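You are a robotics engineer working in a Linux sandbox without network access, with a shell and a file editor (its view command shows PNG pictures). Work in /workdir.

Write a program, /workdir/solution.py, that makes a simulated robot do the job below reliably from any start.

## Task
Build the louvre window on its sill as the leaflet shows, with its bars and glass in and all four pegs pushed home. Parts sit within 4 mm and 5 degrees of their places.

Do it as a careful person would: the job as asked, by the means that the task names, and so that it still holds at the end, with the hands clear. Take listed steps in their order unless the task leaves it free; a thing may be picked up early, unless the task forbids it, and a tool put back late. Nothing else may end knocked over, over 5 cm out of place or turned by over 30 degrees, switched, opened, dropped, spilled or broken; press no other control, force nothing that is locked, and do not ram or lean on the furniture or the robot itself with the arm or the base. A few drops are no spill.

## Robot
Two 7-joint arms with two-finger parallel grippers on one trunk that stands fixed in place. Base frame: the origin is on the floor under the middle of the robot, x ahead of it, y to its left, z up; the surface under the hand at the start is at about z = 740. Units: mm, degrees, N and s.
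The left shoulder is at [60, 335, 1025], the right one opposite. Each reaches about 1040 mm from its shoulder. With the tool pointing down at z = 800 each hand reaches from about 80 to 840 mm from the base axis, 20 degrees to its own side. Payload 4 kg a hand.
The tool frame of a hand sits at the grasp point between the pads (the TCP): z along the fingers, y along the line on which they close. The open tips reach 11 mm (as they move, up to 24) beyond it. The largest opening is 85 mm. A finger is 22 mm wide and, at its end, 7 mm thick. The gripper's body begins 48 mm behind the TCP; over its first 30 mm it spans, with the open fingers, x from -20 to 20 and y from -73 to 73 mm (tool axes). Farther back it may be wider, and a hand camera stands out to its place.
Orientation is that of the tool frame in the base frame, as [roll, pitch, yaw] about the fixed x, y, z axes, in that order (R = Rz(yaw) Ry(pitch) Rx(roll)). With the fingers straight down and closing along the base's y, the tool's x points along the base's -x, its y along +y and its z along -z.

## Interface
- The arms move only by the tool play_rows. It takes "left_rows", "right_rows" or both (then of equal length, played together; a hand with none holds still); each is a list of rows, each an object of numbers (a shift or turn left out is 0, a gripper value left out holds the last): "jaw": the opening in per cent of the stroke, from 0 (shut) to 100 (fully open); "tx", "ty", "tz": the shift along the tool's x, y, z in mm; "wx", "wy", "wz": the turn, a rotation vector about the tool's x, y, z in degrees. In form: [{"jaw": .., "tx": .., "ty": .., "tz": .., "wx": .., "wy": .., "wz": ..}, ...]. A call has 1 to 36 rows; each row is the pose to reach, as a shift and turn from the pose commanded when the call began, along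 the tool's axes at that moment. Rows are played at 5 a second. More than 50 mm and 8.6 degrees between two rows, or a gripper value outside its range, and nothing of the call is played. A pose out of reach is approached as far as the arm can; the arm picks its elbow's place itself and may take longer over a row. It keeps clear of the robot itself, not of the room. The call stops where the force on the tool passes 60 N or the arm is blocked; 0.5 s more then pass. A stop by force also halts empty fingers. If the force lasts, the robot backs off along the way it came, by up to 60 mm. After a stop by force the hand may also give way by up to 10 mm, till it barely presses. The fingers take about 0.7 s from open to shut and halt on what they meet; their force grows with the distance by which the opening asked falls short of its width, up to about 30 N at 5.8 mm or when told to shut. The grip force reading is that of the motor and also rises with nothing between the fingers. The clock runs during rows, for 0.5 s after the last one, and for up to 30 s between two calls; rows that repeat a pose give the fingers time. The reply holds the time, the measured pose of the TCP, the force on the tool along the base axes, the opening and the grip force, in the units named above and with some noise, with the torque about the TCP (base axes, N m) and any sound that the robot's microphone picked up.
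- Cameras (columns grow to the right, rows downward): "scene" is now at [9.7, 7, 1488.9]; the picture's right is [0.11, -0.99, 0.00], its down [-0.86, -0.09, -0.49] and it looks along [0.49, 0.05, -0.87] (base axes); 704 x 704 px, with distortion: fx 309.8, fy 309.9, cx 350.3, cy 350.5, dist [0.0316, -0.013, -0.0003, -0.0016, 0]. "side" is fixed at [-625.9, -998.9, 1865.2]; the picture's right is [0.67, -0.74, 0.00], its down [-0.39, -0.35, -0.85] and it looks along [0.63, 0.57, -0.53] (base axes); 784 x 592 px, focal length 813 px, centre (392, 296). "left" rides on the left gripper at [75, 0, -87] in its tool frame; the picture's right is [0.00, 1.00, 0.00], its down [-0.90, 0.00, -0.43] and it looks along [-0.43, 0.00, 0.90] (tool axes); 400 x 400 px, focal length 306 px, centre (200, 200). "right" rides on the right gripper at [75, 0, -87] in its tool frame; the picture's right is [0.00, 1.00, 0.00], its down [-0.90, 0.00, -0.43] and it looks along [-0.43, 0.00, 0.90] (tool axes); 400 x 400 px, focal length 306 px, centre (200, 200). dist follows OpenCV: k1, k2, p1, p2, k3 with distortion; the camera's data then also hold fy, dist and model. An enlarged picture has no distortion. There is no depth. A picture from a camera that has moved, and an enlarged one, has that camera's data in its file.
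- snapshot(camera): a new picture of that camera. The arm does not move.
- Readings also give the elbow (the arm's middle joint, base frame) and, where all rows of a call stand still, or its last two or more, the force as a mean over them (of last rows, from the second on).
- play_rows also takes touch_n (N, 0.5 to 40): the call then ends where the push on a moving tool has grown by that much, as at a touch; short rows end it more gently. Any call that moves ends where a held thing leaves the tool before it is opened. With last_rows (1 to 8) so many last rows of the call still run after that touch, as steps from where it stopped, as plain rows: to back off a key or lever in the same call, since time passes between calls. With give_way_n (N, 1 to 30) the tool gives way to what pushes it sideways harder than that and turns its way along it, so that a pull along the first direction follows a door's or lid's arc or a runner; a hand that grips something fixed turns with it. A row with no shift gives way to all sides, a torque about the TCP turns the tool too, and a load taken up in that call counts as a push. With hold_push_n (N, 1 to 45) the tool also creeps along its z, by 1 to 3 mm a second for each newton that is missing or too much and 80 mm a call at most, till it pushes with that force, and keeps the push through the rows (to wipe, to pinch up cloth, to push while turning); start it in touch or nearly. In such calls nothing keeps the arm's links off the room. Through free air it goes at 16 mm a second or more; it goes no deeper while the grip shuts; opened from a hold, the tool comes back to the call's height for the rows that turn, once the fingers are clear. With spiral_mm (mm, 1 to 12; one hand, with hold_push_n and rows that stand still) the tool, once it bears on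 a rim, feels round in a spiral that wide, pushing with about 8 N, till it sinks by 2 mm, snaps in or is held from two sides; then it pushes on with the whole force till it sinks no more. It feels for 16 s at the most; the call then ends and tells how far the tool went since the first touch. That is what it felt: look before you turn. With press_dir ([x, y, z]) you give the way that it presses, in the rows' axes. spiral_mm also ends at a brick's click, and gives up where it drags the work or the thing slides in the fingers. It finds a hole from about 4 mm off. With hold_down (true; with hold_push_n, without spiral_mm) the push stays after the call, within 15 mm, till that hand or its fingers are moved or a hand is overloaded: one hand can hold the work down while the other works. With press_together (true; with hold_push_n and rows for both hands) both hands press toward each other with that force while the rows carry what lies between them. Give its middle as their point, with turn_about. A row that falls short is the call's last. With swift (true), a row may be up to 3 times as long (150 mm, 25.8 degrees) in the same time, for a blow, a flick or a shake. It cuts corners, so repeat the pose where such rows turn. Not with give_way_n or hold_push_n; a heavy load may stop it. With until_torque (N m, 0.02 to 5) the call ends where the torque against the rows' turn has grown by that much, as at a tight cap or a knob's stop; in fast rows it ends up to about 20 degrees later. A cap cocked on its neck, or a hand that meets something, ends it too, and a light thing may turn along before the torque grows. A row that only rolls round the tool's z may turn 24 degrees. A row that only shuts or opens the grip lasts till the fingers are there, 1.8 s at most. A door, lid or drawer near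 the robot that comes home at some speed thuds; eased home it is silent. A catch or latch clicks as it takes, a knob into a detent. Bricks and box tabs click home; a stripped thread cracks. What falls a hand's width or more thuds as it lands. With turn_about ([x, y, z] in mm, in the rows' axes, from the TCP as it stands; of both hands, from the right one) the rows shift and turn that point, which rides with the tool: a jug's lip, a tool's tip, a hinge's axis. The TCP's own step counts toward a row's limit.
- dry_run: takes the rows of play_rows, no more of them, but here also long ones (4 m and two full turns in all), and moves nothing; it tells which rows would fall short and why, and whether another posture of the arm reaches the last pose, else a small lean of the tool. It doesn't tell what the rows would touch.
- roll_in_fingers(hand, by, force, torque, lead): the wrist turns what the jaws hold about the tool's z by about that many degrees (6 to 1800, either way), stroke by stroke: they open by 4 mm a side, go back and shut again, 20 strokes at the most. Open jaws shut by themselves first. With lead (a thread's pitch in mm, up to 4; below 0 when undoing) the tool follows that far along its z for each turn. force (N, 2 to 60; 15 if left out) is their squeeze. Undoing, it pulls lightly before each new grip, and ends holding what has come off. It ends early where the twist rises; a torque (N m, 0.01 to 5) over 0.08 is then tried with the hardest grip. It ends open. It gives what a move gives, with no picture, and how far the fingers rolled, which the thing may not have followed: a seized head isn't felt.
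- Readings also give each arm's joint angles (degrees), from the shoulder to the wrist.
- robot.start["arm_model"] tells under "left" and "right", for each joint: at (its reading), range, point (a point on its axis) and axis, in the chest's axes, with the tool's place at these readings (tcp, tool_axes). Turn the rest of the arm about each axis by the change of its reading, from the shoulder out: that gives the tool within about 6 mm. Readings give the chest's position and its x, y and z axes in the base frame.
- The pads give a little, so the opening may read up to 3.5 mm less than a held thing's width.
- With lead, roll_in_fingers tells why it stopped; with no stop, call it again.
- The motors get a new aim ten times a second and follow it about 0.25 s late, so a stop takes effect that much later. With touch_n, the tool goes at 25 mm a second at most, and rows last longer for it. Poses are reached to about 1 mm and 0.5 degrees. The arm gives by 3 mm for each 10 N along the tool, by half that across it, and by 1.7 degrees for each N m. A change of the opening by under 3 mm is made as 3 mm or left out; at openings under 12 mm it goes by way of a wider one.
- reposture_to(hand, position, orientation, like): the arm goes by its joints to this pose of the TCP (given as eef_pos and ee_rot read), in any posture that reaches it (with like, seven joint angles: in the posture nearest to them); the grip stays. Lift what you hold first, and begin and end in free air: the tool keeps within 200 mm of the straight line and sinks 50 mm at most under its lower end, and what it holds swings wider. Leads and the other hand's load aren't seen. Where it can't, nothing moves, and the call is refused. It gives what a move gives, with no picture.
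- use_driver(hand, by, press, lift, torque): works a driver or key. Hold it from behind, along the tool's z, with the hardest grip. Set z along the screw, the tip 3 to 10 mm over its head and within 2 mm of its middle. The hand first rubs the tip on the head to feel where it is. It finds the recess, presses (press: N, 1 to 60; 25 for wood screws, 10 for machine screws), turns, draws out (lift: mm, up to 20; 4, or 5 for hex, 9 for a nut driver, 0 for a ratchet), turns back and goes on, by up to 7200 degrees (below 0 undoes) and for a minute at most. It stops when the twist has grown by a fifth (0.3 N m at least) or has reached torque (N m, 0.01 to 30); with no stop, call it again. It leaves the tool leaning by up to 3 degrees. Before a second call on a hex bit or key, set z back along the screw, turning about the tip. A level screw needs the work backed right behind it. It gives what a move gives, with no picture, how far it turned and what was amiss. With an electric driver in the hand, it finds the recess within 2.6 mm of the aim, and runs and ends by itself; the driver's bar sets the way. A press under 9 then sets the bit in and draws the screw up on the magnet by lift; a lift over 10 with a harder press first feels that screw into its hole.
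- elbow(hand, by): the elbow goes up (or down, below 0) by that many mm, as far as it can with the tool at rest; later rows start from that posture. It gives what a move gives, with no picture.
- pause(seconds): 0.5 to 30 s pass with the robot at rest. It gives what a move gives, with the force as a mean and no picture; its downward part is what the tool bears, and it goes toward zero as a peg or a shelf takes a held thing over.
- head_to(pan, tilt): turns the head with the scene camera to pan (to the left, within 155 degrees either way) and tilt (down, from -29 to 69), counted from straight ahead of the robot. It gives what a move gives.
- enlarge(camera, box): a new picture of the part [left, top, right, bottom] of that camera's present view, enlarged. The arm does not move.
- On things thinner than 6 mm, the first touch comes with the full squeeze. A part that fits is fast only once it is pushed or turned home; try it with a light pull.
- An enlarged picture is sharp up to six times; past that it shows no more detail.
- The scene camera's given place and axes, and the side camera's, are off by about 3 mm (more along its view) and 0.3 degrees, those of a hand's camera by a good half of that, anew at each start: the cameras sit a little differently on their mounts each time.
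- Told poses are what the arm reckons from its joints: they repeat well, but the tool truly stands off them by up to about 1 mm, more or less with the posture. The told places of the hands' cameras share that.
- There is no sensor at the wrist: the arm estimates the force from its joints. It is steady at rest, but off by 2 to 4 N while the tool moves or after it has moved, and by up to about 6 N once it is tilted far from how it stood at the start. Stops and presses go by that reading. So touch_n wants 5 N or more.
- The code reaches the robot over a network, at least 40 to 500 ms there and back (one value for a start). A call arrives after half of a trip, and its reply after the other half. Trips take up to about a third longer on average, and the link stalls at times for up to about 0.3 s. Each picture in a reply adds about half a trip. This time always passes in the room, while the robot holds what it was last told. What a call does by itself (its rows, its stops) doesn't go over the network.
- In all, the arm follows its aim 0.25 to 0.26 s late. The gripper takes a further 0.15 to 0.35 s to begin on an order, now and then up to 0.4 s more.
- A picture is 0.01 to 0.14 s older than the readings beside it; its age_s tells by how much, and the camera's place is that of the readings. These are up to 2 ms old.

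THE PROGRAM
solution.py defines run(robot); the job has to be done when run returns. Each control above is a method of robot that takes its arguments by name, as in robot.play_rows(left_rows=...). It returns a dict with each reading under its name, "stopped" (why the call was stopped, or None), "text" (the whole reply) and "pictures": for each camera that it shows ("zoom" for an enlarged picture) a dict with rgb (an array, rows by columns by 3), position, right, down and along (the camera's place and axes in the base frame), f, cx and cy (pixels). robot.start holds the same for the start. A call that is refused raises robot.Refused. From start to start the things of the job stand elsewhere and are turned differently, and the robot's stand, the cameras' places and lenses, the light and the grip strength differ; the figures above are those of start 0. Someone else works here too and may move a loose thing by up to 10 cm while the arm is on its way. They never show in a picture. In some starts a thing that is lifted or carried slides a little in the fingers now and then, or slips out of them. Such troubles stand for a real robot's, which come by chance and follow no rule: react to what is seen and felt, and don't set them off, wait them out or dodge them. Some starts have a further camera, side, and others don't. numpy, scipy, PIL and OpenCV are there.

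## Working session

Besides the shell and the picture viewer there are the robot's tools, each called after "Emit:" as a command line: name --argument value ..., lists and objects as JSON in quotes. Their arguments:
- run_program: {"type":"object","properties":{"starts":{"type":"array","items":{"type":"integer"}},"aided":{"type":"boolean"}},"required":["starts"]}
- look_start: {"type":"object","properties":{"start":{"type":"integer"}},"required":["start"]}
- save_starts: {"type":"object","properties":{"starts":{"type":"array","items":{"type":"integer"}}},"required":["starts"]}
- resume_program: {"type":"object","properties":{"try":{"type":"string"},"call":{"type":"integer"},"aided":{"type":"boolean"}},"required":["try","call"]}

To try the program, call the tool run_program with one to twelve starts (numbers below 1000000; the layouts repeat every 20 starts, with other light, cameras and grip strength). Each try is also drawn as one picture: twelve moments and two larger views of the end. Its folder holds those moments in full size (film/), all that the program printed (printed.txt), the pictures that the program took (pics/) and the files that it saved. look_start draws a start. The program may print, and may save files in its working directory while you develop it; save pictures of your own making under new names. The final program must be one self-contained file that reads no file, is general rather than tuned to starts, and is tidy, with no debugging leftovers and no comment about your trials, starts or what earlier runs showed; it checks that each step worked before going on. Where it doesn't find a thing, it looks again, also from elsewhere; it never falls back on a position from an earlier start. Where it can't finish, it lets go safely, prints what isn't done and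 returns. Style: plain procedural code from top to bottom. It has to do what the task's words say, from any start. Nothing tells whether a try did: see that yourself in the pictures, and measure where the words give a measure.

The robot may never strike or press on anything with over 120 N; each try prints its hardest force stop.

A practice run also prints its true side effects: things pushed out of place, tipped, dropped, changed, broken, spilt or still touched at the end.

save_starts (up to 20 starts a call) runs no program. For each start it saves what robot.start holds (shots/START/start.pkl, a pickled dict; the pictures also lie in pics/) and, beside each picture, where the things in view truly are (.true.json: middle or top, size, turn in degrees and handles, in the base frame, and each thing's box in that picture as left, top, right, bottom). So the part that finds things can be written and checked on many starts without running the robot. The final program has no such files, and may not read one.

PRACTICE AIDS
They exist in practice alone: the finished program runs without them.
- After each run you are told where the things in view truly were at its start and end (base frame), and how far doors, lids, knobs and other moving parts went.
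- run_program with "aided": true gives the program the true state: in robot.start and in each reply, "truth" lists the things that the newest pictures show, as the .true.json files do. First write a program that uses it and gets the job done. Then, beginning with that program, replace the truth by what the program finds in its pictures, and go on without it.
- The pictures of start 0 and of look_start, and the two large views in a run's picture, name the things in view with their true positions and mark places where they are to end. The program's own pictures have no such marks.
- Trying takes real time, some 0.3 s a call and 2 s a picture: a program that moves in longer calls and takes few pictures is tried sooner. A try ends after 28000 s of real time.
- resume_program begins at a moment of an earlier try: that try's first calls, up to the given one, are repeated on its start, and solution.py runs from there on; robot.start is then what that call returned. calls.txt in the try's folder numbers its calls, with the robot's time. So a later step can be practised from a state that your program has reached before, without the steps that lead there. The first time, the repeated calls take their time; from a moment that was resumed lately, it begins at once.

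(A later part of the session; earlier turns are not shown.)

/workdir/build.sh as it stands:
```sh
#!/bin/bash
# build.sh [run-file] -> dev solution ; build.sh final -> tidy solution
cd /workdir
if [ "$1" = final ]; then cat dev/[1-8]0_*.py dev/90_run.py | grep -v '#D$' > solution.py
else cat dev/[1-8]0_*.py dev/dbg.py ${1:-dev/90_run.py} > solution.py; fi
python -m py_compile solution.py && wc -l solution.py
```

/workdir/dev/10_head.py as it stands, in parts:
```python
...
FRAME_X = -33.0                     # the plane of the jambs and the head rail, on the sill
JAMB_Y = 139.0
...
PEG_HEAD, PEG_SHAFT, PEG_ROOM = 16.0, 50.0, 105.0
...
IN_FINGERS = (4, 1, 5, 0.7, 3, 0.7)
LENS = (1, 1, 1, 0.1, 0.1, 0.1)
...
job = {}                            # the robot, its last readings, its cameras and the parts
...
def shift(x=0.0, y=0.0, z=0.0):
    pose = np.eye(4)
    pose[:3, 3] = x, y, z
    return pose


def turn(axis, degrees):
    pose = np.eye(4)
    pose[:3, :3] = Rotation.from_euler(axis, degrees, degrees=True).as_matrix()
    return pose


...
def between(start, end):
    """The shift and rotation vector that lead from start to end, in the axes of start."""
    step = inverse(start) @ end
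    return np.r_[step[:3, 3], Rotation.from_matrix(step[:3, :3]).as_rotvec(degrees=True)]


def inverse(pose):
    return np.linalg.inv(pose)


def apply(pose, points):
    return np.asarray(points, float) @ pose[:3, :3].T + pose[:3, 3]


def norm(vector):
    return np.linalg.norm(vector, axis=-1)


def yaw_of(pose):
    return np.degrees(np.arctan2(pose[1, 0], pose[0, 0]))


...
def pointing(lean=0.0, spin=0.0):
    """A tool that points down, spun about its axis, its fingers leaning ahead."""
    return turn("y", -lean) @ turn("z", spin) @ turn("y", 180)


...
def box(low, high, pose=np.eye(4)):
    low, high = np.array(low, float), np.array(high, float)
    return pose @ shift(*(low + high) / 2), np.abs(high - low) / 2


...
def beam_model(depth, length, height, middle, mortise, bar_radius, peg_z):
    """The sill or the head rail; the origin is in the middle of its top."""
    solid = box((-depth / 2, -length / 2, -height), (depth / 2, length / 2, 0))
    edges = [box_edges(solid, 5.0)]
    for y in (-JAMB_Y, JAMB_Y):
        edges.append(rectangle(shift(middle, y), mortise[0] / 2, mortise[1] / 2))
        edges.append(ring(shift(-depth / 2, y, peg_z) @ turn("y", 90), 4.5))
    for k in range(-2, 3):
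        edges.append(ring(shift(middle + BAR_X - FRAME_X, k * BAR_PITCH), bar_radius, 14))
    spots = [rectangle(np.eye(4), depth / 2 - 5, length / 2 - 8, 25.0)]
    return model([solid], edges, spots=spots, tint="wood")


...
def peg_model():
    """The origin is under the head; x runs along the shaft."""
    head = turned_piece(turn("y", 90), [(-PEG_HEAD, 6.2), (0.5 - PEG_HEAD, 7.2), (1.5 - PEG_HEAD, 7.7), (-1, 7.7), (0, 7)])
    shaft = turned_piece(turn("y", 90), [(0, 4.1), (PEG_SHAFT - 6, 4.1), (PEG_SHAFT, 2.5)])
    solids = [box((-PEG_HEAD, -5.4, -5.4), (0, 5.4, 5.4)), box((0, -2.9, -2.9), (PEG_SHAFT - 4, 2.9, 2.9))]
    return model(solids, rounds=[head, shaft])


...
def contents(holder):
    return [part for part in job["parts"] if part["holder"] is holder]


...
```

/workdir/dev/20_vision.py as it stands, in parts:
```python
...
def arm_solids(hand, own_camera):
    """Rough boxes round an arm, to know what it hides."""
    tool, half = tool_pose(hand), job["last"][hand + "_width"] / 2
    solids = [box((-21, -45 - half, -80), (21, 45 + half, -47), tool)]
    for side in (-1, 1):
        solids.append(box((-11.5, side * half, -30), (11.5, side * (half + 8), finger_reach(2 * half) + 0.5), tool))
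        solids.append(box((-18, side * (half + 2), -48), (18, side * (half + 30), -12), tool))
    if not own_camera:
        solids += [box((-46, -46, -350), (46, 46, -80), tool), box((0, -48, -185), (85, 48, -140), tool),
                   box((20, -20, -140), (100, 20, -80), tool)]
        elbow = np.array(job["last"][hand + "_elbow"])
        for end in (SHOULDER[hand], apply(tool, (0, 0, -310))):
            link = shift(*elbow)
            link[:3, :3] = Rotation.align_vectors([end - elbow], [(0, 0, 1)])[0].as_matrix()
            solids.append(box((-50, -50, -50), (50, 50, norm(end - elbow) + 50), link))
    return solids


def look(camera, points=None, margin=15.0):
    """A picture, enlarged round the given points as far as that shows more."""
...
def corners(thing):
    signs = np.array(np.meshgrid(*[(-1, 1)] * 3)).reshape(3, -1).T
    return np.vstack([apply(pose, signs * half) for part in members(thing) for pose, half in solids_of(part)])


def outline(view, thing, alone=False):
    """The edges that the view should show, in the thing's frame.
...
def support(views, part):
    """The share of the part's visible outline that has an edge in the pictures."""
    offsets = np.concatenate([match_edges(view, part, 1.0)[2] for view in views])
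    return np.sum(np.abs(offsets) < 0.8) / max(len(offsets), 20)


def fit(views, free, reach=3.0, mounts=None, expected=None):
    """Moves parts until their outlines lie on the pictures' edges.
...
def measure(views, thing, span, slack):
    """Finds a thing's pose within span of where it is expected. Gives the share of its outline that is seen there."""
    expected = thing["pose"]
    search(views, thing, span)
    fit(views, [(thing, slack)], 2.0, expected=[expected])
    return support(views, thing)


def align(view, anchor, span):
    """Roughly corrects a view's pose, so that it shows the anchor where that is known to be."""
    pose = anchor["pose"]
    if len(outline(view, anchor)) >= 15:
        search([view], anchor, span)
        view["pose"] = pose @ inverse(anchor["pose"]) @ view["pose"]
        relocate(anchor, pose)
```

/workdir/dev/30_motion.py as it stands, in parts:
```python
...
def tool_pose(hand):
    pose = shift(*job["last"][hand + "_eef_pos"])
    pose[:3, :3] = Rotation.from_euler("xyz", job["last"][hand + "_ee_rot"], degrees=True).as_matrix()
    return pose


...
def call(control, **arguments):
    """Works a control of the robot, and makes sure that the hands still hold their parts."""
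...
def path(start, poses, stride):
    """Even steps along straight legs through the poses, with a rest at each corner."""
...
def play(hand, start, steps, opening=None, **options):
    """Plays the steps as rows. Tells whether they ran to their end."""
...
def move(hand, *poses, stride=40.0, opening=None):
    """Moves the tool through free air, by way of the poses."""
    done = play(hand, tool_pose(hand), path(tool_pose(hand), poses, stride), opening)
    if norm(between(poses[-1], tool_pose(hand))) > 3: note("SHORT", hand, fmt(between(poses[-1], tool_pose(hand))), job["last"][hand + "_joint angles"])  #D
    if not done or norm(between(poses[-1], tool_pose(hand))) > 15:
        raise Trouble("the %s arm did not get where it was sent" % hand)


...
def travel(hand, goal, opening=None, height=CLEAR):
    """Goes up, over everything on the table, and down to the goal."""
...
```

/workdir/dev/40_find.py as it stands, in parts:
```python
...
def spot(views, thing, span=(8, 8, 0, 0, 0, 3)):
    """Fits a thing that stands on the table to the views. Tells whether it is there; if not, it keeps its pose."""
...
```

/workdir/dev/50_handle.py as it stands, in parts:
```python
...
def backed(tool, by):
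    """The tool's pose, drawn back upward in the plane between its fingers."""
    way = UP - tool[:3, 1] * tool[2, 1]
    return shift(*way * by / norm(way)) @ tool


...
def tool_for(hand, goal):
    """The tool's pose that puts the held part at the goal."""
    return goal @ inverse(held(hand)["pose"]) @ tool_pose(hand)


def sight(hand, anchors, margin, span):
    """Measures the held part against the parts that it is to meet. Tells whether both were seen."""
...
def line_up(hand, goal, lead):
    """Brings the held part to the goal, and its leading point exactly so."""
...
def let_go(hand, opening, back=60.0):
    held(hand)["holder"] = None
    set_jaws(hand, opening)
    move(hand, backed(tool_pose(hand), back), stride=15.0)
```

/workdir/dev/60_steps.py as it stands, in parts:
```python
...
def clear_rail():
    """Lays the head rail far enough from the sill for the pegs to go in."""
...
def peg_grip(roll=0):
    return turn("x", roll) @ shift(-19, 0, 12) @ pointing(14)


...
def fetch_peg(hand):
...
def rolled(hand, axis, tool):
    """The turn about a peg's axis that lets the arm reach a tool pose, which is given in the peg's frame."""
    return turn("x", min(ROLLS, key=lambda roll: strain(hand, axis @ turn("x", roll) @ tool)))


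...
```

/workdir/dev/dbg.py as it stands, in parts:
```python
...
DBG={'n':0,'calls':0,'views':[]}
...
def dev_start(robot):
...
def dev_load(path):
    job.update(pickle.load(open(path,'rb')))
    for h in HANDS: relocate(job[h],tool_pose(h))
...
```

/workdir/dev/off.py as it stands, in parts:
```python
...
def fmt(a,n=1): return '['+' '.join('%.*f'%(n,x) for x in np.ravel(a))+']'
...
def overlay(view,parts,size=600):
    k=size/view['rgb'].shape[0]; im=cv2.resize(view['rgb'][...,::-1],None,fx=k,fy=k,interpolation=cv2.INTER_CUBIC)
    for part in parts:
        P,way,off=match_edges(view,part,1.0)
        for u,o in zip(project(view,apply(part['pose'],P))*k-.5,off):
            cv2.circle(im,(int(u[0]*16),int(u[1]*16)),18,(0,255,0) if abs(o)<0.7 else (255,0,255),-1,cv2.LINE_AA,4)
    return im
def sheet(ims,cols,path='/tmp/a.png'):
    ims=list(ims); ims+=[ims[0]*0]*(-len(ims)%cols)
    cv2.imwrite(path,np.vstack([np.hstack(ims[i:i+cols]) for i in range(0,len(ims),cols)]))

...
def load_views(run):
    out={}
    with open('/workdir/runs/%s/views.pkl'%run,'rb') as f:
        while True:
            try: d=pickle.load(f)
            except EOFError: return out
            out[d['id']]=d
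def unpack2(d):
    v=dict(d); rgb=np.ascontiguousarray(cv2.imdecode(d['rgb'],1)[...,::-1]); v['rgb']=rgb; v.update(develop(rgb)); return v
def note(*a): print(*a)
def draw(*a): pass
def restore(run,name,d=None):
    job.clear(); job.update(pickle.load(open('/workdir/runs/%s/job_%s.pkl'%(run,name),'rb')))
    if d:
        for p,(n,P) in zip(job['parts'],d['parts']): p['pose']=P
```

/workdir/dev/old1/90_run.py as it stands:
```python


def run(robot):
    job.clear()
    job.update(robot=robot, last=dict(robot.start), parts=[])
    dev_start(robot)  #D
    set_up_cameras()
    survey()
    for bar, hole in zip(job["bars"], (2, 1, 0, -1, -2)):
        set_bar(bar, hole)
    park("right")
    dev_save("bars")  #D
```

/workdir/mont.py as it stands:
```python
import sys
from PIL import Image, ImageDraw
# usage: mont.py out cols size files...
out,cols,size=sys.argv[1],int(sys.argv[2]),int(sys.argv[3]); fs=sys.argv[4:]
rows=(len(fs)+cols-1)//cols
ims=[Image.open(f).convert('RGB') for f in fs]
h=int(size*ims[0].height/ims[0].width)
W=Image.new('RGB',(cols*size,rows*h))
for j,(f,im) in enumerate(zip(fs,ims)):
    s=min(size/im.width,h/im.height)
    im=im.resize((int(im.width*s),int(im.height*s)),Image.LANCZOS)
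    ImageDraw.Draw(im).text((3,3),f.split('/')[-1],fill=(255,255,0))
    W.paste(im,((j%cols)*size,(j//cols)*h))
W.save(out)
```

View /tmp/a.png

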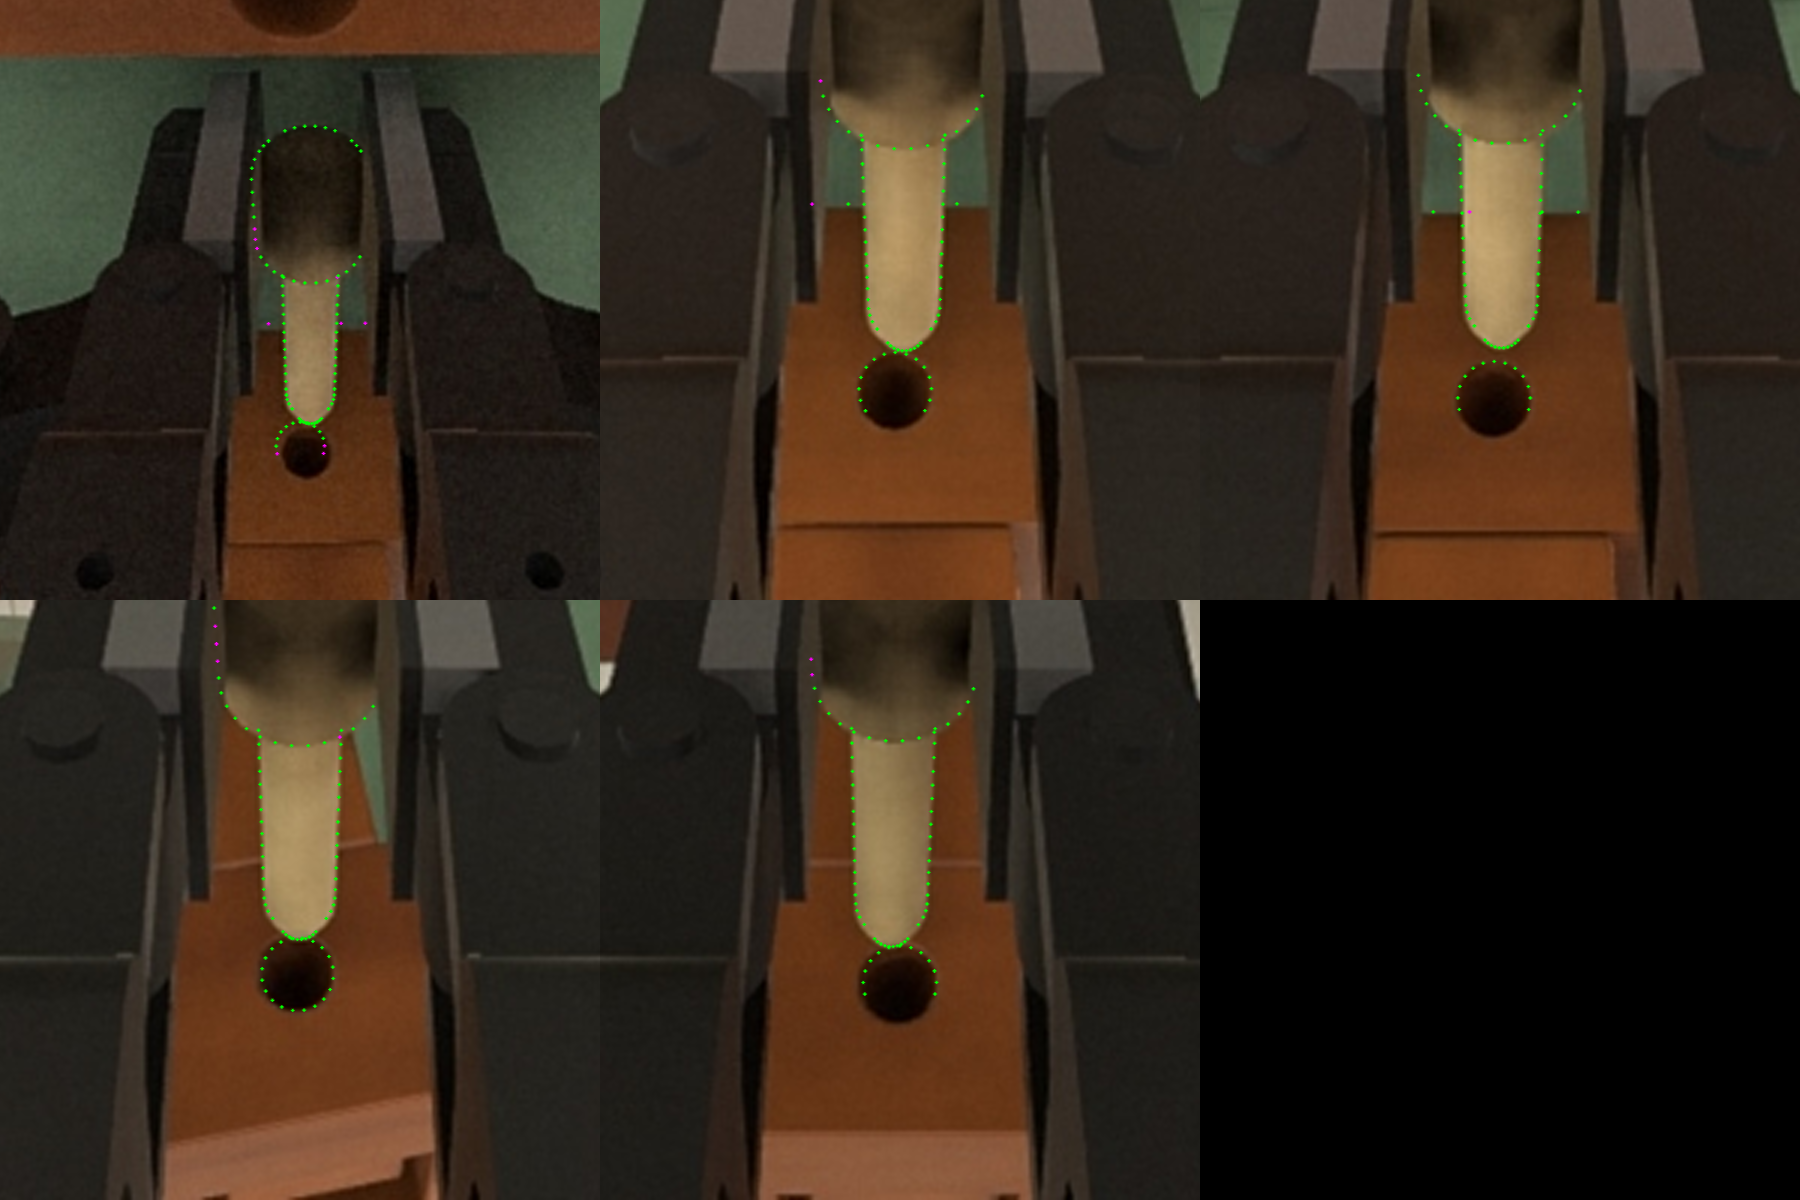

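```bash
cd /workdir/dev && python - <<'E'
def sub(f,a,b):
    s=open(f).read(); assert s.count(a)==1,(f,a,s.count(a)); open(f,'w').write(s.replace(a,b))
sub('20_vision.py','''    solids = [box((-21, -45 - half, -80), (21, 45 + half, -47), tool)]
''','''    solids = []
''')
sub('20_vision.py','box((-18, side * (half + 2), -48), (18, side * (half + 30), -12), tool)','box((-18, side * (half + 2), -80), (18, side * (half + 36), -12), tool)')
sub('20_vision.py','''                   box((20, -20, -140), (100, 20, -80), tool)]''','''                   box((20, -20, -140), (100, 20, -80), tool), box((-21, -45 - half, -80), (21, 45 + half, -47), tool)]''')
sub('10_head.py','turn("y", 90), 4.5))','turn("y", 90), 4.5, 32))')
E
cat > /tmp/c.py <<'E'
exec(open('/workdir/dev/off.py').read())
ims=[]
for run,nm,ids in(('014_start22','trouble',(186,)),('011_start21','pegs',(8,27)),('013_start21','rail',(28,48))):
  V=load_views(run)
  for i in ids:
    restore(run,nm,V[i]); v=unpack2(V[i]); beam=job['rail'] if nm=='rail' else job['sill']
    job['sill']['model']=beam_model(124, 370, 40, FRAME_X, (18.8, 28.8), 5.25, -15); job['rail']['model']=beam_model(58, 350, 32, 0, (19.6, 29.6), 6.4, -16)
    tool=v['tool']['right']; peg=min((p for p in job['parts'] if p['name']=='peg'),key=lambda p:norm(p['pose'][:3,3]-tool[:3,3])); peg['model']=peg_model()
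    job['last']={'right_eef_pos':tool[:3,3],'right_ee_rot':Rotation.from_matrix(tool[:3,:3]).as_euler('xyz',degrees=True),'right_width':14.6}; v['arms']=arm_solids('right',True)
    for p in contents(job['right']): p['holder']=None
    peg['holder']=job['right']; job['right']['pose']=tool
    mouth=apply(peg['pose'],(65,0,0)); P0=v['pose']
    align(v,beam,(3,3,3,0,0,0)); a=apply(v['pose']@inverse(P0),mouth)-mouth
    fit([v],[(beam,np.zeros(6))],1.5,{'right':LENS}); b=apply(v['pose']@inverse(P0),mouth)-mouth
    s=measure([v],job['right'],(10,2,20,1,5,1),IN_FINGERS)
    print(i,fmt(a),fmt(b),'%.2f'%support([v],beam),fmt(between(tool,job['right']['pose'])),'%.2f'%s,len(outline(v,beam)))
    im=overlay(v,[beam,job['right']],1200); ims.append(im[600:1200,300:900])
sheet(ims,3)
E
python /tmp/c.py
```

```text
186 [-2.8 -1.8 -0.1] [-0.4 -1.5 -1.1] 0.88 [0.2 0.2 -0.2 -0.0 0.6 0.0] 0.96 43
8 [-1.9 0.7 0.2] [-0.2 0.6 -0.5] 0.98 [-0.3 0.7 -0.7 -0.0 0.7 0.2] 0.99 41
27 [-3.0 0.8 0.7] [-0.2 0.6 -0.5] 0.98 [-0.5 0.5 -0.8 -0.0 0.8 0.1] 1.00 43
28 [2.7 1.0 -1.2] [-0.0 0.6 -0.2] 0.85 [-2.0 0.8 -0.3 -0.1 1.9 -0.2] 0.99 53
48 [3.0 0.7 -1.2] [0.0 0.5 -0.1] 1.00 [-0.5 -0.1 -1.2 0.1 0.6 0.2] 0.97 38
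```

View /tmp/a.png

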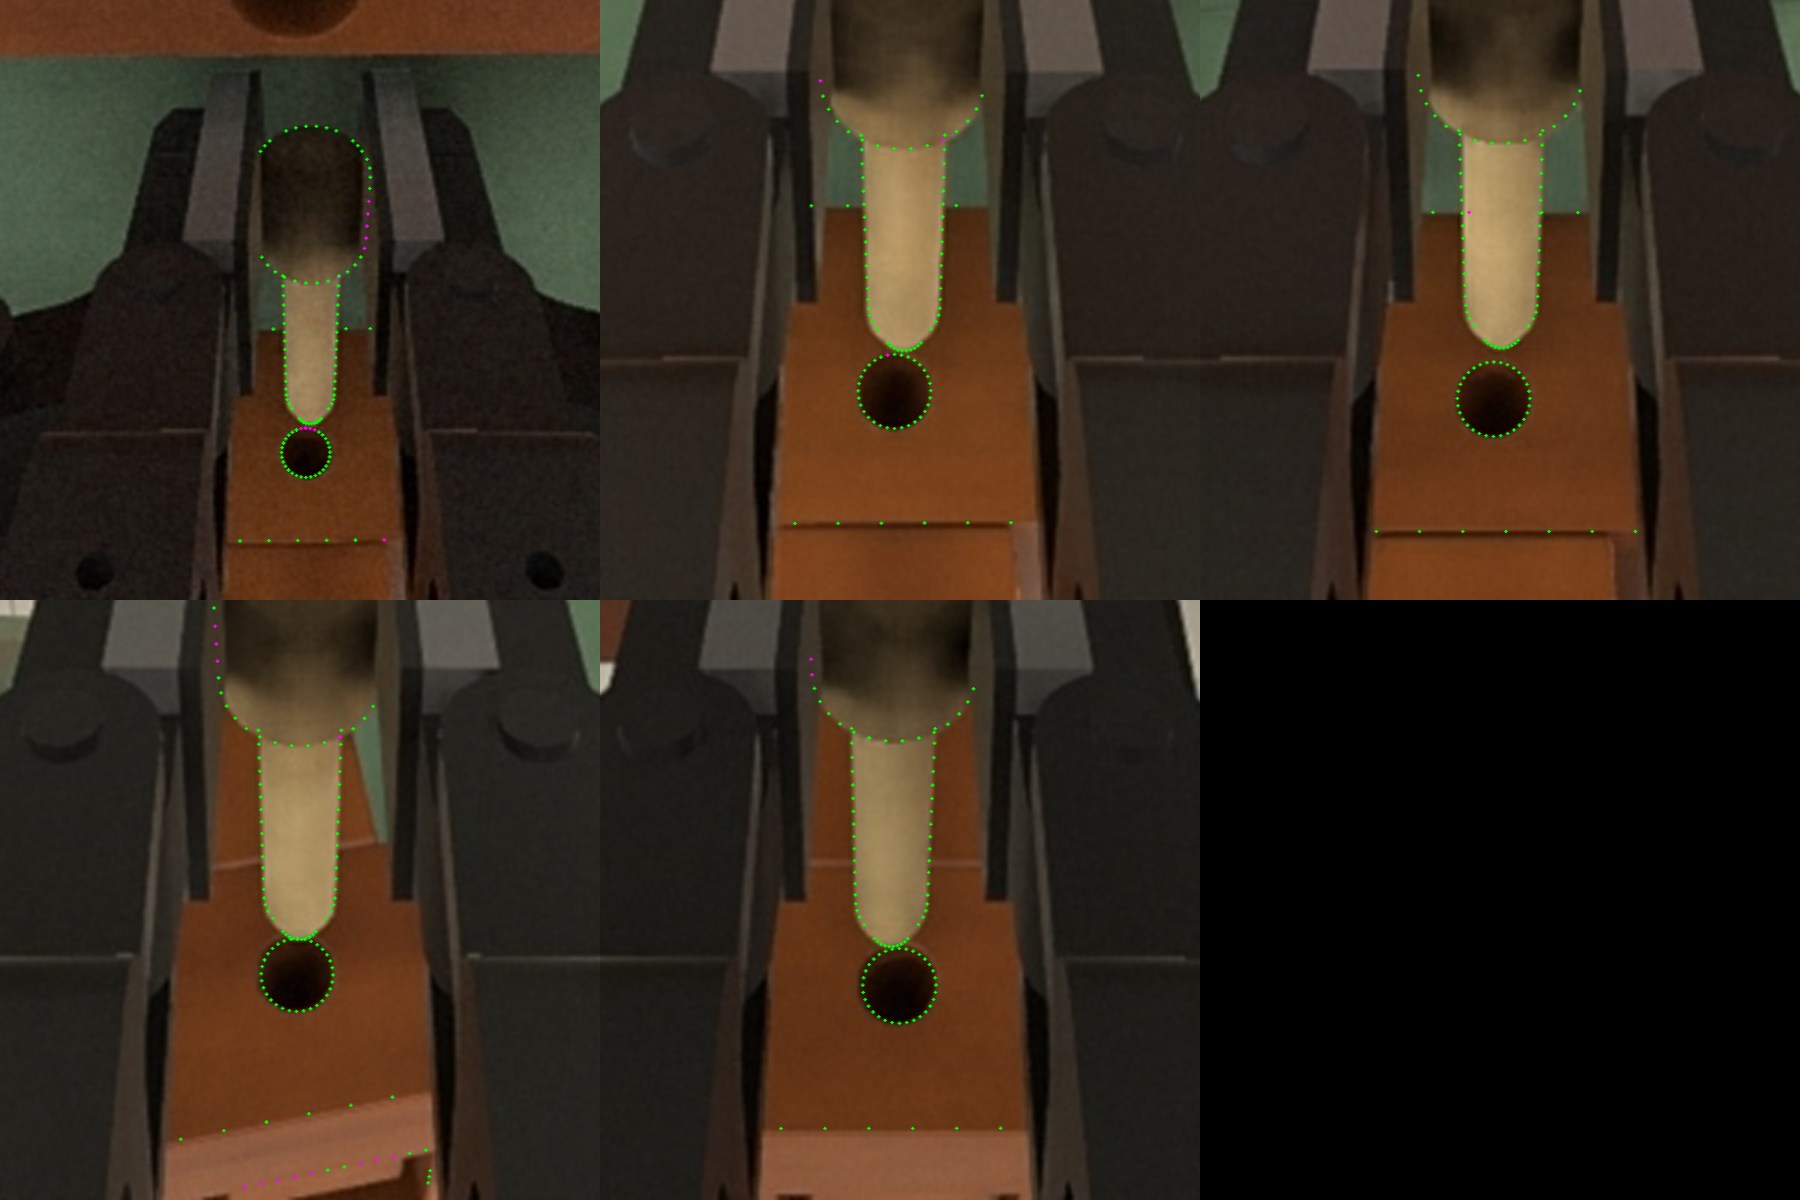

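```bash
cd /workdir && cat > dev/t10.py <<'E'
def run(robot):
    job.clear(); job.update(robot=robot,last=dict(robot.start),parts=[]); dev_start(robot)
    dev_load('/workdir/runs/014_start22/job_left_sill_peg.pkl'); sill=job['sill']
    sill['model']=beam_model(124, 370, 40, FRAME_X, (18.8, 28.8), 5.25, -15)
    clear_rail(); hand='right'; peg=fetch_peg(hand)
    seat = shift(-62, JAMB_Y, -15)
    start = seat @ rolled(hand, sill["pose"] @ seat @ shift(-PEG_SHAFT - 20), peg_grip()) @ shift(-12)
    travel(hand, tool_for(hand, sill["pose"] @ start @ shift(12 - PEG_SHAFT - 20)))
    for dy,dz,opt in((0,0,{}),(0,1,{}),(0,-1,{}),(1,0,{}),(-1,0,{}),(0,0,{'give_way_n':1}),(0,1.5,{'give_way_n':1}),(0,-1.5,{'give_way_n':1}),(1.5,0,{'give_way_n':1}),(-1.5,0,{'give_way_n':1})):
        note('#####',dy,dz,opt)
        spot([look('scene',corners(sill),20)],sill,(15,15,0,0,0,4))
        goal=sill['pose']@start
        move(hand,tool_for(hand,goal@shift(-58)),stride=10.)
        sight(hand,[sill],40,np.array([10,2,20,1,5,1]))
        line_up(hand,goal@shift(-43,dy,dz),(50,0,0)); t0=tool_pose(hand); note('f0',fmt(job['last']['right_force']))
        ok=play(hand,t0,path(t0,[shift(*goal[:3,0]*45)@t0],2.),touch_n=7,**opt)
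        note('in',ok,fmt(between(goal,peg['pose']),2),fmt(job['last']['right_force']))
        play(hand,tool_pose(hand),path(tool_pose(hand),[shift(*-goal[:3,0]*(between(goal,peg['pose'])[0]+50))@tool_pose(hand)],2.),**opt)
        note('out',fmt(between(goal,peg['pose']),2),fmt(job['last']['right_force']))
E
./build.sh dev/t10.py
```

```text
1095 solution.py
```

Emit:
resume_program --try "014_start22" --call 162

```text
start 22: the program ran to its end; ended at 408 s after 112 calls; force stops 0; side effects: vent peg3 is still touched; picture: runs/015_start22/film.png
truly, at the start (base frame, mm): window sill middle [553.0, 41.0, 760.0], turned -85.0 degrees; left jamb middle [520.0, 292.0, 885.0], turned -79.0 degrees; right jamb middle [636.0, 327.0, 885.0], turned -79.0 degrees; burglar bar middle [484.0, -208.0, 875.0], turned -92.0 degrees; burglar bar middle [527.0, -204.0, 875.0], turned -92.0 degrees; burglar bar middle [568.0, -211.0, 875.0], turned -92.0 degrees; burglar bar middle [610.0, -207.0, 875.0], turned -92.0 degrees; burglar bar middle [651.0, -214.0, 875.0], turned -92.0 degrees; glass blade middle [625.0, 514.0, 788.0], turned 13.0 degrees; glass blade middle [633.0, 479.0, 788.0], turned 13.0 degrees; glass blade middle [641.0, 443.0, 788.0], turned 13.0 degrees; head rail middle [384.0, 75.0, 756.0], turned -99.0 degrees; frame peg middle [501.0, -340.0, 763.0], turned -66.0 degrees; frame peg middle [515.0, -369.0, 763.0], turned -66.0 degrees; frame peg middle [528.0, -398.0, 763.0], turned -66.0 degrees; frame peg middle [541.0, -427.0, 763.0], turned -66.0 degrees
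truly, at the end (base frame, mm): window sill middle [537.0, 38.0, 760.0], turned -78.0 degrees; left jamb middle [477.0, 160.0, 885.0], turned -78.0 degrees; right jamb middle [531.0, -99.0, 885.0], turned -78.0 degrees; burglar bar middle [506.0, 121.0, 877.0], turned -68.0 degrees; burglar bar middle [513.0, 74.0, 877.0], turned -69.0 degrees; burglar bar middle [522.0, 31.0, 877.0], turned -69.0 degrees; burglar bar middle [533.0, -8.0, 877.0], turned -73.0 degrees; burglar bar middle [542.0, -51.0, 877.0], turned -76.0 degrees; glass blade middle [625.0, 514.0, 788.0], turned 13.0 degrees; glass blade middle [633.0, 479.0, 788.0], turned 13.0 degrees; glass blade middle [641.0, 443.0, 788.0], turned 13.0 degrees; head rail middle [337.0, 70.0, 756.0], turned -80.0 degrees; frame peg middle [502.0, -340.0, 763.0], turned -66.0 degrees; frame peg middle [515.0, -369.0, 763.0], turned -66.0 degrees; frame peg middle [528.0, -398.0, 763.0], turned -67.0 degrees; frame peg middle [407.0, 154.0, 765.0], turned -80.0 degrees
```

```bash
cd /workdir && sed -n '/#####/,$p' runs/015_start22/log.txt | cut -c1-200
```

```text
22 ##### 0 0 {}
23 spot sill [23] [552.9 40.8 780.0][-0.00 0.00 5.14] [-0.0 -0.0 -0.0 0.0 -0.0 0.0] 0.97
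26 sight [25, 26] [0.2 -0.7 -0.0 0.2 0.6 0.4] held [1.00 0.00] anchors [0.95 1.00] True ['[-0.4 -1.1 -1.0]', '[-0.0 -0.0 -0.0]']
27 lined [0.04 0.09 -0.24] [-0.07 -0.16 0.26] [37.1, 61.9, -49.0, 80.8, 67.4, 61.6, 81.2]
27 f0 [-1.2 -0.8 0.4]
28    > play_rows ('r', '[421.9 169.5 776.0]', '[4.3 2.3 -1.3]', 14.4) stopped in row 12 (right hand): TOUCH
29 in False [-26.55 0.78 -0.65 0.02 0.04 0.49] [3.8 2.8 -1.9]
30 out [-51.64 0.33 0.12 -0.07 -0.16 0.26] [0.7 0.8 -0.7]
30 ##### 0 1 {}
31 spot sill [31] [554.3 41.3 780.0][0.00 0.00 4.51] [1.4 0.4 -0.0 -0.0 -0.0 -0.6] 0.97
34 sight [33, 34] [0.1 0.0 0.0 -0.1 -0.1 -0.2] held [0.97 0.00] anchors [1.00 0.96] True ['[-0.5 -1.4 -1.4]', '[0.0 -0.0 0.0]']
37 lined [0.43 -0.42 -0.11] [0.22 -0.13 0.22] [37.2, 61.7, -48.3, 80.2, 66.5, 61.2, 81.3]
37 f0 [-0.5 0.4 -0.5]
38    > play_rows ('r', '[422.2 170.4 777.4]', '[-0.2 2.0 -1.6]', 14.4) stopped in row 10 (right hand): TOUCH
39 in False [-29.13 -0.10 0.45 0.22 -0.03 -0.08] [1.2 2.2 -1.2]
40 out [-50.71 -0.33 1.05 0.22 -0.03 -0.18] [-0.1 -0.7 0.3]
40 ##### 0 -1 {}
41 spot sill [41] [552.5 41.1 780.0][0.00 0.00 5.31] [-1.8 -0.1 -0.0 -0.0 -0.0 0.8] 0.98
44 sight [43, 44] [-0.5 -0.1 -0.0 -0.0 1.9 -0.1] held [0.96 0.00] anchors [0.98 1.00] True ['[-0.4 -1.2 -1.2]', '[-0.0 0.0 -0.0]']
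45 lined [-0.37 -0.34 0.28] [-0.18 0.02 0.02] [38.6, 60.8, -46.5, 82.1, 67.6, 60.2, 79.0]
45 f0 [-0.2 -1.0 0.9]
46    > play_rows ('r', '[419.2 169.1 775.6]', '[2.1 2.5 -1.3]', 14.4) stopped in row 11 (right hand): TOUCH
47 in False [-28.08 0.52 -1.23 -0.09 0.12 0.15] [2.0 2.3 -1.1]
48 out [-51.33 -0.29 -0.80 -0.18 0.02 0.02] [-0.2 0.3 -0.8]
48 ##### 1 0 {}
49 spot sill [49] [550.4 41.0 780.0][0.00 0.00 6.25] [-2.0 0.0 -0.0 -0.0 -0.0 0.9] 0.98
52 sight [51, 52] [-0.8 0.1 0.0 -0.0 1.2 -0.1] held [1.00 0.00] anchors [0.98 0.50] True ['[-0.4 -1.4 -1.2]', '[-0.1 -0.0 -0.1]']
53 lined [0.26 -0.30 0.27] [0.30 -0.06 0.02] [39.2, 59.5, -45.2, 84.7, 68.9, 58.2, 77.0]
53 f0 [-0.5 -1.5 -2.5]
54    > play_rows ('r', '[413.7 167.3 776.4]', '[1.5 0.2 -2.6]', 14.4) stopped in row 11 (right hand): TOUCH
55 in False [-28.62 1.39 -0.18 0.30 -0.06 0.22] [2.4 0.5 -2.4]
56 out [-50.81 0.87 0.42 0.30 -0.06 0.12] [0.4 -1.0 -2.9]
56 ##### -1 0 {}
57 spot sill [57] [548.6 40.6 780.0][0.00 0.00 7.05] [-1.8 -0.2 -0.0 -0.0 -0.0 0.8] 0.97
60 sight [59, 60] [-0.6 0.0 0.5 -0.0 1.2 -0.0] held [1.00 0.00] anchors [0.98 0.25] True ['[-0.3 -1.2 -1.1]', '[-0.0 -0.0 -0.0]']
62 lined [0.45 -0.25 0.25] [-0.17 0.29 0.30] [39.8, 58.6, -44.3, 86.4, 69.4, 57.4, 76.3]
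62 f0 [-1.7 -1.2 -0.1]
63    > play_rows ('r', '[410.2 163.1 776.9]', '[-1.7 0.7 -0.6]', 14.4) stopped in row 11 (right hand): TOUCH
64 in False [-28.19 -0.46 0.04 -0.08 0.49 0.43] [-1.1 2.0 -1.6]
65 out [-49.95 -1.77 0.31 -0.17 0.29 -0.00] [-0.1 -1.0 -1.1]
65 ##### 0 0 {'give_way_n': 1}
66 spot sill [66] [545.6 39.6 780.0][0.00 0.00 8.37] [-3.1 -0.6 -0.0 -0.0 -0.0 1.3] 0.99
69 sight [68, 69] [-0.9 0.1 -0.4 -0.0 1.9 -0.1] held [1.00 0.00] anchors [1.00 0.00] True ['[-0.3 -1.3 -1.3]', '[0.0 0.0 -0.0]']
71 lined [0.40 0.16 0.19] [-0.07 0.04 0.18] [41.3, 57.2, -42.3, 89.8, 72.0, 55.4, 72.6]
71 f0 [-0.4 -2.5 -1.3]
72    > play_rows ('r', '[404.7 159.4 776.4]', '[1.1 -0.8 -2.3]', 14.4) stopped in row 12 (right hand): TOUCH
73 in False [-27.09 -0.19 0.12 -0.91 0.33 0.46] [1.9 -0.8 -2.0]
74 out [-50.43 -1.06 0.76 -1.00 0.23 0.32] [0.5 -1.0 -2.5]
74 ##### 0 1.5 {'give_way_n': 1}
75 spot sill [75] [543.6 39.2 780.0][0.00 0.00 9.25] [-2.0 -0.1 -0.0 0.0 -0.0 0.9] 1.00
78 sight [77, 78] [-0.4 -0.0 0.1 0.0 1.2 0.1] held [0.98 0.00] anchors [0.98 0.00] True ['[-0.2 -1.3 -1.1]', '[0.0 0.0 -0.0]']
81 lined [-0.83 -0.16 -0.36] [0.30 0.04 -0.05] [42.2, 55.9, -40.9, 92.3, 73.5, 53.8, 70.0]
81 f0 [-0.3 -1.0 -0.4]
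82    > play_rows ('r', '[399.7 157.2 777.4]', '[-1.0 0.5 -2.7]', 14.4) stopped in row 11 (right hand): TOUCH
83 in False [-27.81 0.34 1.39 -0.35 -0.26 -0.01] [-0.1 0.6 -2.0]
84 out [-50.24 -0.96 2.85 0.76 0.64 0.34] [-0.7 -1.1 -0.4]
84 ##### 0 -1.5 {'give_way_n': 1}
85 spot sill [85] [542.6 39.1 780.0][0.00 0.00 9.79] [-1.0 -0.0 -0.0 0.0 -0.0 0.5] 1.00
88 sight [87, 88] [-0.9 -0.2 -0.2 0.0 2.4 0.1] held [0.98 0.00] anchors [1.00 0.00] True ['[-0.3 -1.3 -1.3]', '[0.0 0.0 -0.0]']
91 lined [0.34 0.78 0.52] [0.37 0.22 0.17] [43.9, 55.3, -38.8, 94.5, 76.4, 52.4, 66.5]
91 f0 [-1.3 -1.3 -2.2]
92    > play_rows ('r', '[396.9 155.6 774.9]', '[-0.9 -0.7 -0.3]', 14.4) stopped in row 11 (right hand): TOUCH
93 in False [-27.79 0.38 -0.90 0.01 0.52 0.21] [-0.2 -0.7 -0.1]
94 out [-49.82 0.54 -2.60 0.64 1.02 0.49] [0.5 -1.8 -1.4]
94 ##### 1.5 0 {'give_way_n': 1}
95 spot sill [95] [540.9 38.4 780.0][0.00 0.00 10.52] [-1.8 -0.3 -0.0 0.0 0.0 0.7] 1.00
98 sight [97, 98] [-0.4 0.2 -0.1 -0.0 0.4 -0.0] held [1.00 0.00] anchors [0.97 0.00] True ['[-0.0 -1.2 -0.9]', '[0.0 0.0 -0.0]']
100 lined [0.18 0.37 -0.29] [0.12 0.02 -0.16] [44.9, 54.7, -37.9, 95.5, 76.9, 51.9, 65.4]
100 f0 [-0.7 -1.1 -2.6]
101    > play_rows ('r', '[395.2 155.7 776.0]', '[2.4 -0.3 -3.0]', 14.4) stopped in row 12 (right hand): TOUCH
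102 in False [-25.73 2.64 0.20 0.49 1.12 -0.59] [2.2 -0.3 -3.1]
103 out [-51.33 2.70 2.47 0.50 1.72 -1.09] [0.4 0.8 -1.1]
103 ##### -1.5 0 {'give_way_n': 1}
104 spot sill [104] [540.5 38.5 780.0][0.00 0.00 10.53] [-0.3 0.1 0.0 -0.0 0.0 0.0] 1.00
107 sight [106, 107] [-0.2 -0.1 0.1 0.0 0.7 0.1] held [0.98 0.00] anchors [0.95 0.00] True ['[-0.2 -1.2 -1.3]', '[0.0 0.0 -0.0]']
109 lined [0.50 0.02 -0.04] [0.02 -0.29 0.13] [45.6, 54.1, -36.6, 96.8, 78.0, 51.2, 63.8]
109 f0 [-0.6 -0.6 -1.7]
110    > play_rows ('r', '[393.2 152.0 775.3]', '[0.8 0.5 -0.7]', 14.4) stopped in row 11 (right hand): TOUCH
111 in False [-27.76 -0.61 -0.42 -0.44 0.81 0.32] [1.2 0.4 -0.5]
112 out [-49.56 -0.70 -0.27 0.02 -0.09 -0.17] [-0.4 -1.6 -1.9]
```

```bash
cd /workdir && cat > dev/t10.py <<'E'
def run(robot):
    job.clear(); job.update(robot=robot,last=dict(robot.start),parts=[]); dev_start(robot)
    dev_load('/workdir/runs/014_start22/job_left_sill_peg.pkl'); sill=job['sill']
    sill['model']=beam_model(124, 370, 40, FRAME_X, (18.8, 28.8), 5.25, -15)
    clear_rail(); hand='right'; peg=fetch_peg(hand)
    seat = shift(-62, JAMB_Y, -15)
    start = seat @ rolled(hand, sill["pose"] @ seat @ shift(-PEG_SHAFT - 20), peg_grip()) @ shift(-12)
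    travel(hand, tool_for(hand, sill["pose"] @ start @ shift(12 - PEG_SHAFT - 20)))
    note('#####')
    goal=sill['pose']@start; home=sill['pose']@seat
    sight(hand,[sill],40,np.array([10,2,20,1,5,1]))
    side=shift(*apply(home,(-40,190,75)))@turn('z',-90+yaw_of(home))@pointing(35)
    travel('left',side)
    line_up(hand,goal@shift(-43),(50,0,0)); t0=tool_pose(hand); note('f0',fmt(job['last']['right_force']))
    draw([look('left',corners(peg),25)],[peg,sill])
    for k in range(1,13):
        move(hand,shift(*goal[:3,0]*(3+1.5*k))@t0); call('pause',seconds=.5)
        note('step',fmt(between(home,peg['pose']),2),fmt(job['last']['right_force']))
        if k in(4,8,12): draw([look('left',corners(peg),25)],[peg,sill])
    let_go(hand,24,35); peg['holder']=sill
    draw([look('left',corners(peg),25)],[peg,sill])
    tool = shift(-PEG_HEAD - 45) @ pointing(30) @ shift(11, 0, -24)
    ready = home @ tool
    move(hand, backed(ready, 35), opening=0); move(hand,ready,stride=10.)
    for k in range(1,17):
        move(hand,shift(*goal[:3,0]*3*k)@ready,stride=1.); call('pause',seconds=.5)
        note('push',fmt(apply(inverse(home) @ tool_pose(hand), (-11, 0, 24))+(16,0,0)),fmt(job['last']['right_force']))
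        if k in(8,16): draw([look('left',corners(peg),25)],[sill])
    note(DBG['reply']['text'])
E
./build.sh dev/t10.py
```

```text
1105 solution.py
```

Emit:
resume_program --try "014_start22" --call 162

```text
start 22: the program crashed; ended at 304 s after 25 calls; force stops 0; side effects: vent peg3 is still touched; picture: runs/016_start22/film.png
truly, at the start (base frame, mm): window sill middle [553.0, 41.0, 760.0], turned -85.0 degrees; left jamb middle [520.0, 292.0, 885.0], turned -79.0 degrees; right jamb middle [636.0, 327.0, 885.0], turned -79.0 degrees; burglar bar middle [484.0, -208.0, 875.0], turned -92.0 degrees; burglar bar middle [527.0, -204.0, 875.0], turned -92.0 degrees; burglar bar middle [568.0, -211.0, 875.0], turned -92.0 degrees; burglar bar middle [610.0, -207.0, 875.0], turned -92.0 degrees; burglar bar middle [651.0, -214.0, 875.0], turned -92.0 degrees; glass blade middle [625.0, 514.0, 788.0], turned 13.0 degrees; glass blade middle [633.0, 479.0, 788.0], turned 13.0 degrees; glass blade middle [641.0, 443.0, 788.0], turned 13.0 degrees; head rail middle [384.0, 75.0, 756.0], turned -99.0 degrees; frame peg middle [501.0, -340.0, 763.0], turned -66.0 degrees; frame peg middle [515.0, -369.0, 763.0], turned -66.0 degrees; frame peg middle [528.0, -398.0, 763.0], turned -66.0 degrees; frame peg middle [541.0, -427.0, 763.0], turned -66.0 degrees
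truly, at the end (base frame, mm): window sill middle [553.0, 41.0, 760.0], turned -85.0 degrees; left jamb middle [508.0, 169.0, 885.0], turned -86.0 degrees; right jamb middle [531.0, -95.0, 885.0], turned -84.0 degrees; burglar bar middle [532.0, 127.0, 877.0], turned -75.0 degrees; burglar bar middle [533.0, 80.0, 877.0], turned -76.0 degrees; burglar bar middle [537.0, 38.0, 877.0], turned -79.0 degrees; burglar bar middle [546.0, -5.0, 877.0], turned -80.0 degrees; burglar bar middle [547.0, -48.0, 877.0], turned -82.0 degrees; glass blade middle [625.0, 514.0, 788.0], turned 13.0 degrees; glass blade middle [633.0, 479.0, 788.0], turned 13.0 degrees; glass blade middle [641.0, 443.0, 788.0], turned 13.0 degrees; head rail middle [349.0, 72.0, 756.0], turned -85.0 degrees; frame peg middle [501.0, -340.0, 763.0], turned -66.0 degrees; frame peg middle [515.0, -369.0, 763.0], turned -66.0 degrees; frame peg middle [528.0, -397.0, 763.0], turned -67.0 degrees; frame peg middle [423.0, 168.0, 763.0], turned -85.0 degrees
Traceback (most recent call last):
  File "solution.py", line 1089, in run
    travel('left',side)
    ~~~~~~^^^^^^^^^^^^^
  File "solution.py", line 623, in travel
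    move(hand, *way, goal, opening=opening)
    ~~~~^^^^^^^^^^^^^^^^^^^^^^^^^^^^^^^^^^^
  File "solution.py", line 585, in move
    raise Trouble("the %s arm did not get where it was sent" % hand)
<run_path>.Trouble: the left arm did not get where it was sent
```

```bash
cd /workdir/runs/016_start22 && sed -n '/#####/,/time_s/p' log.txt | cut -c1-200; python ../../mont.py /tmp/m.png 4 480 $(ls ov*.jpg | tail -7)
```

```text
22 #####
24 sight [23, 24] [0.3 -0.4 -0.1 0.1 0.5 0.3] held [1.00 0.00] anchors [0.98 1.00] True ['[-0.4 -1.3 -1.1]', '[-0.0 -0.0 -0.0]']
25 SHORT left [-146.5 4.8 -222.9 -7.1 4.4 -21.6] [-51.3, 79.1, -150.0, 92.9, 58.6, 117.5, 175.3]
```

View /tmp/m.png

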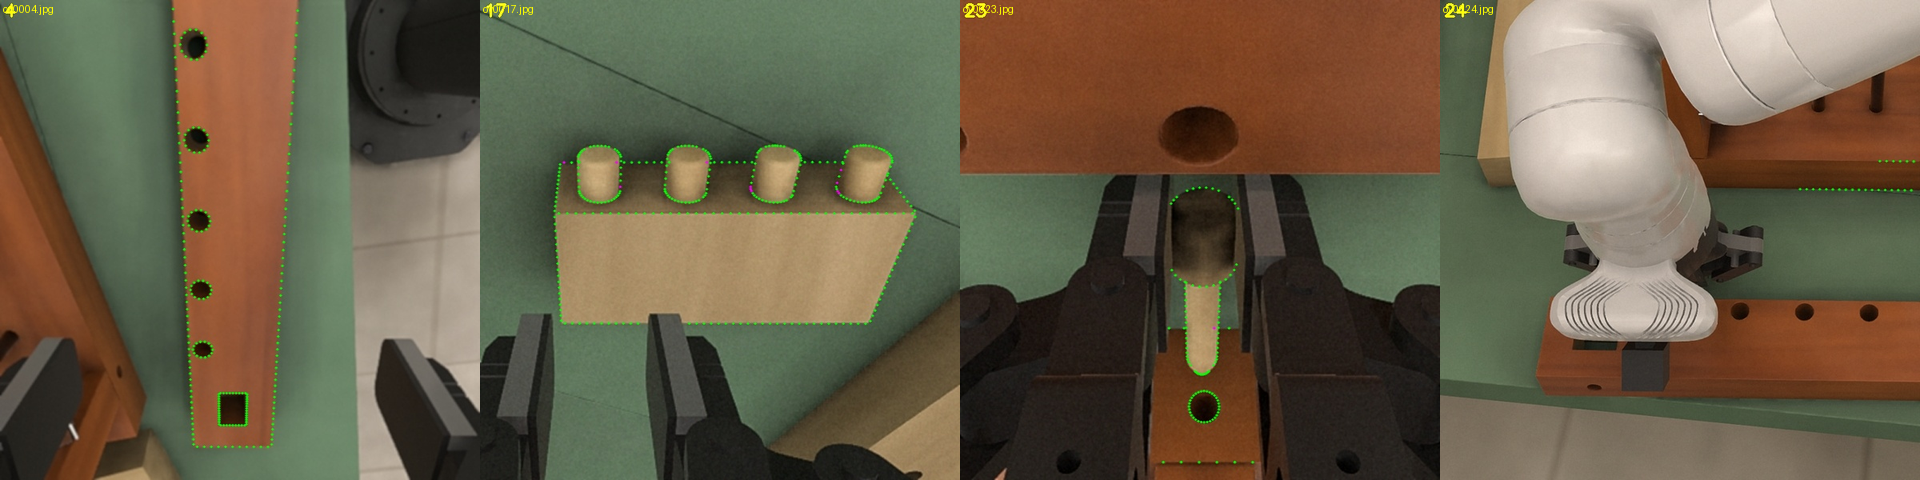

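```bash
cd /workdir && sed -i "/side=shift/d; /travel('left',side)/d; s/look('left',/look('right',/g" dev/t10.py && ./build.sh dev/t10.py
```

```text
1103 solution.py
```

Emit:
resume_program --try "014_start22" --call 162

```text
start 22: the program ran to its end; ended at 374 s after 92 calls; force stops 0; side effects: vent peg3 is still touched; picture: runs/017_start22/film.png
truly, at the start (base frame, mm): window sill middle [553.0, 41.0, 760.0], turned -85.0 degrees; left jamb middle [520.0, 292.0, 885.0], turned -79.0 degrees; right jamb middle [636.0, 327.0, 885.0], turned -79.0 degrees; burglar bar middle [484.0, -208.0, 875.0], turned -92.0 degrees; burglar bar middle [527.0, -204.0, 875.0], turned -92.0 degrees; burglar bar middle [568.0, -211.0, 875.0], turned -92.0 degrees; burglar bar middle [610.0, -207.0, 875.0], turned -92.0 degrees; burglar bar middle [651.0, -214.0, 875.0], turned -92.0 degrees; glass blade middle [625.0, 514.0, 788.0], turned 13.0 degrees; glass blade middle [633.0, 479.0, 788.0], turned 13.0 degrees; glass blade middle [641.0, 443.0, 788.0], turned 13.0 degrees; head rail middle [384.0, 75.0, 756.0], turned -99.0 degrees; frame peg middle [501.0, -340.0, 763.0], turned -66.0 degrees; frame peg middle [515.0, -369.0, 763.0], turned -66.0 degrees; frame peg middle [528.0, -398.0, 763.0], turned -66.0 degrees; frame peg middle [541.0, -427.0, 763.0], turned -66.0 degrees
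truly, at the end (base frame, mm): window sill middle [559.0, 41.0, 760.0], turned -88.0 degrees; left jamb middle [521.0, 172.0, 885.0], turned -88.0 degrees; right jamb middle [530.0, -92.0, 885.0], turned -88.0 degrees; burglar bar middle [544.0, 129.0, 877.0], turned -78.0 degrees; burglar bar middle [542.0, 82.0, 877.0], turned -79.0 degrees; burglar bar middle [544.0, 38.0, 877.0], turned -81.0 degrees; burglar bar middle [551.0, -3.0, 877.0], turned -83.0 degrees; burglar bar middle [549.0, -47.0, 877.0], turned -86.0 degrees; glass blade middle [625.0, 514.0, 788.0], turned 13.0 degrees; glass blade middle [633.0, 479.0, 788.0], turned 13.0 degrees; glass blade middle [641.0, 443.0, 788.0], turned 13.0 degrees; head rail middle [350.0, 72.0, 756.0], turned -85.0 degrees; frame peg middle [501.0, -340.0, 763.0], turned -66.0 degrees; frame peg middle [515.0, -369.0, 763.0], turned -66.0 degrees; frame peg middle [528.0, -397.0, 763.0], turned -67.0 degrees; frame peg middle [472.0, 176.0, 757.0], turned -81.0 degrees
```

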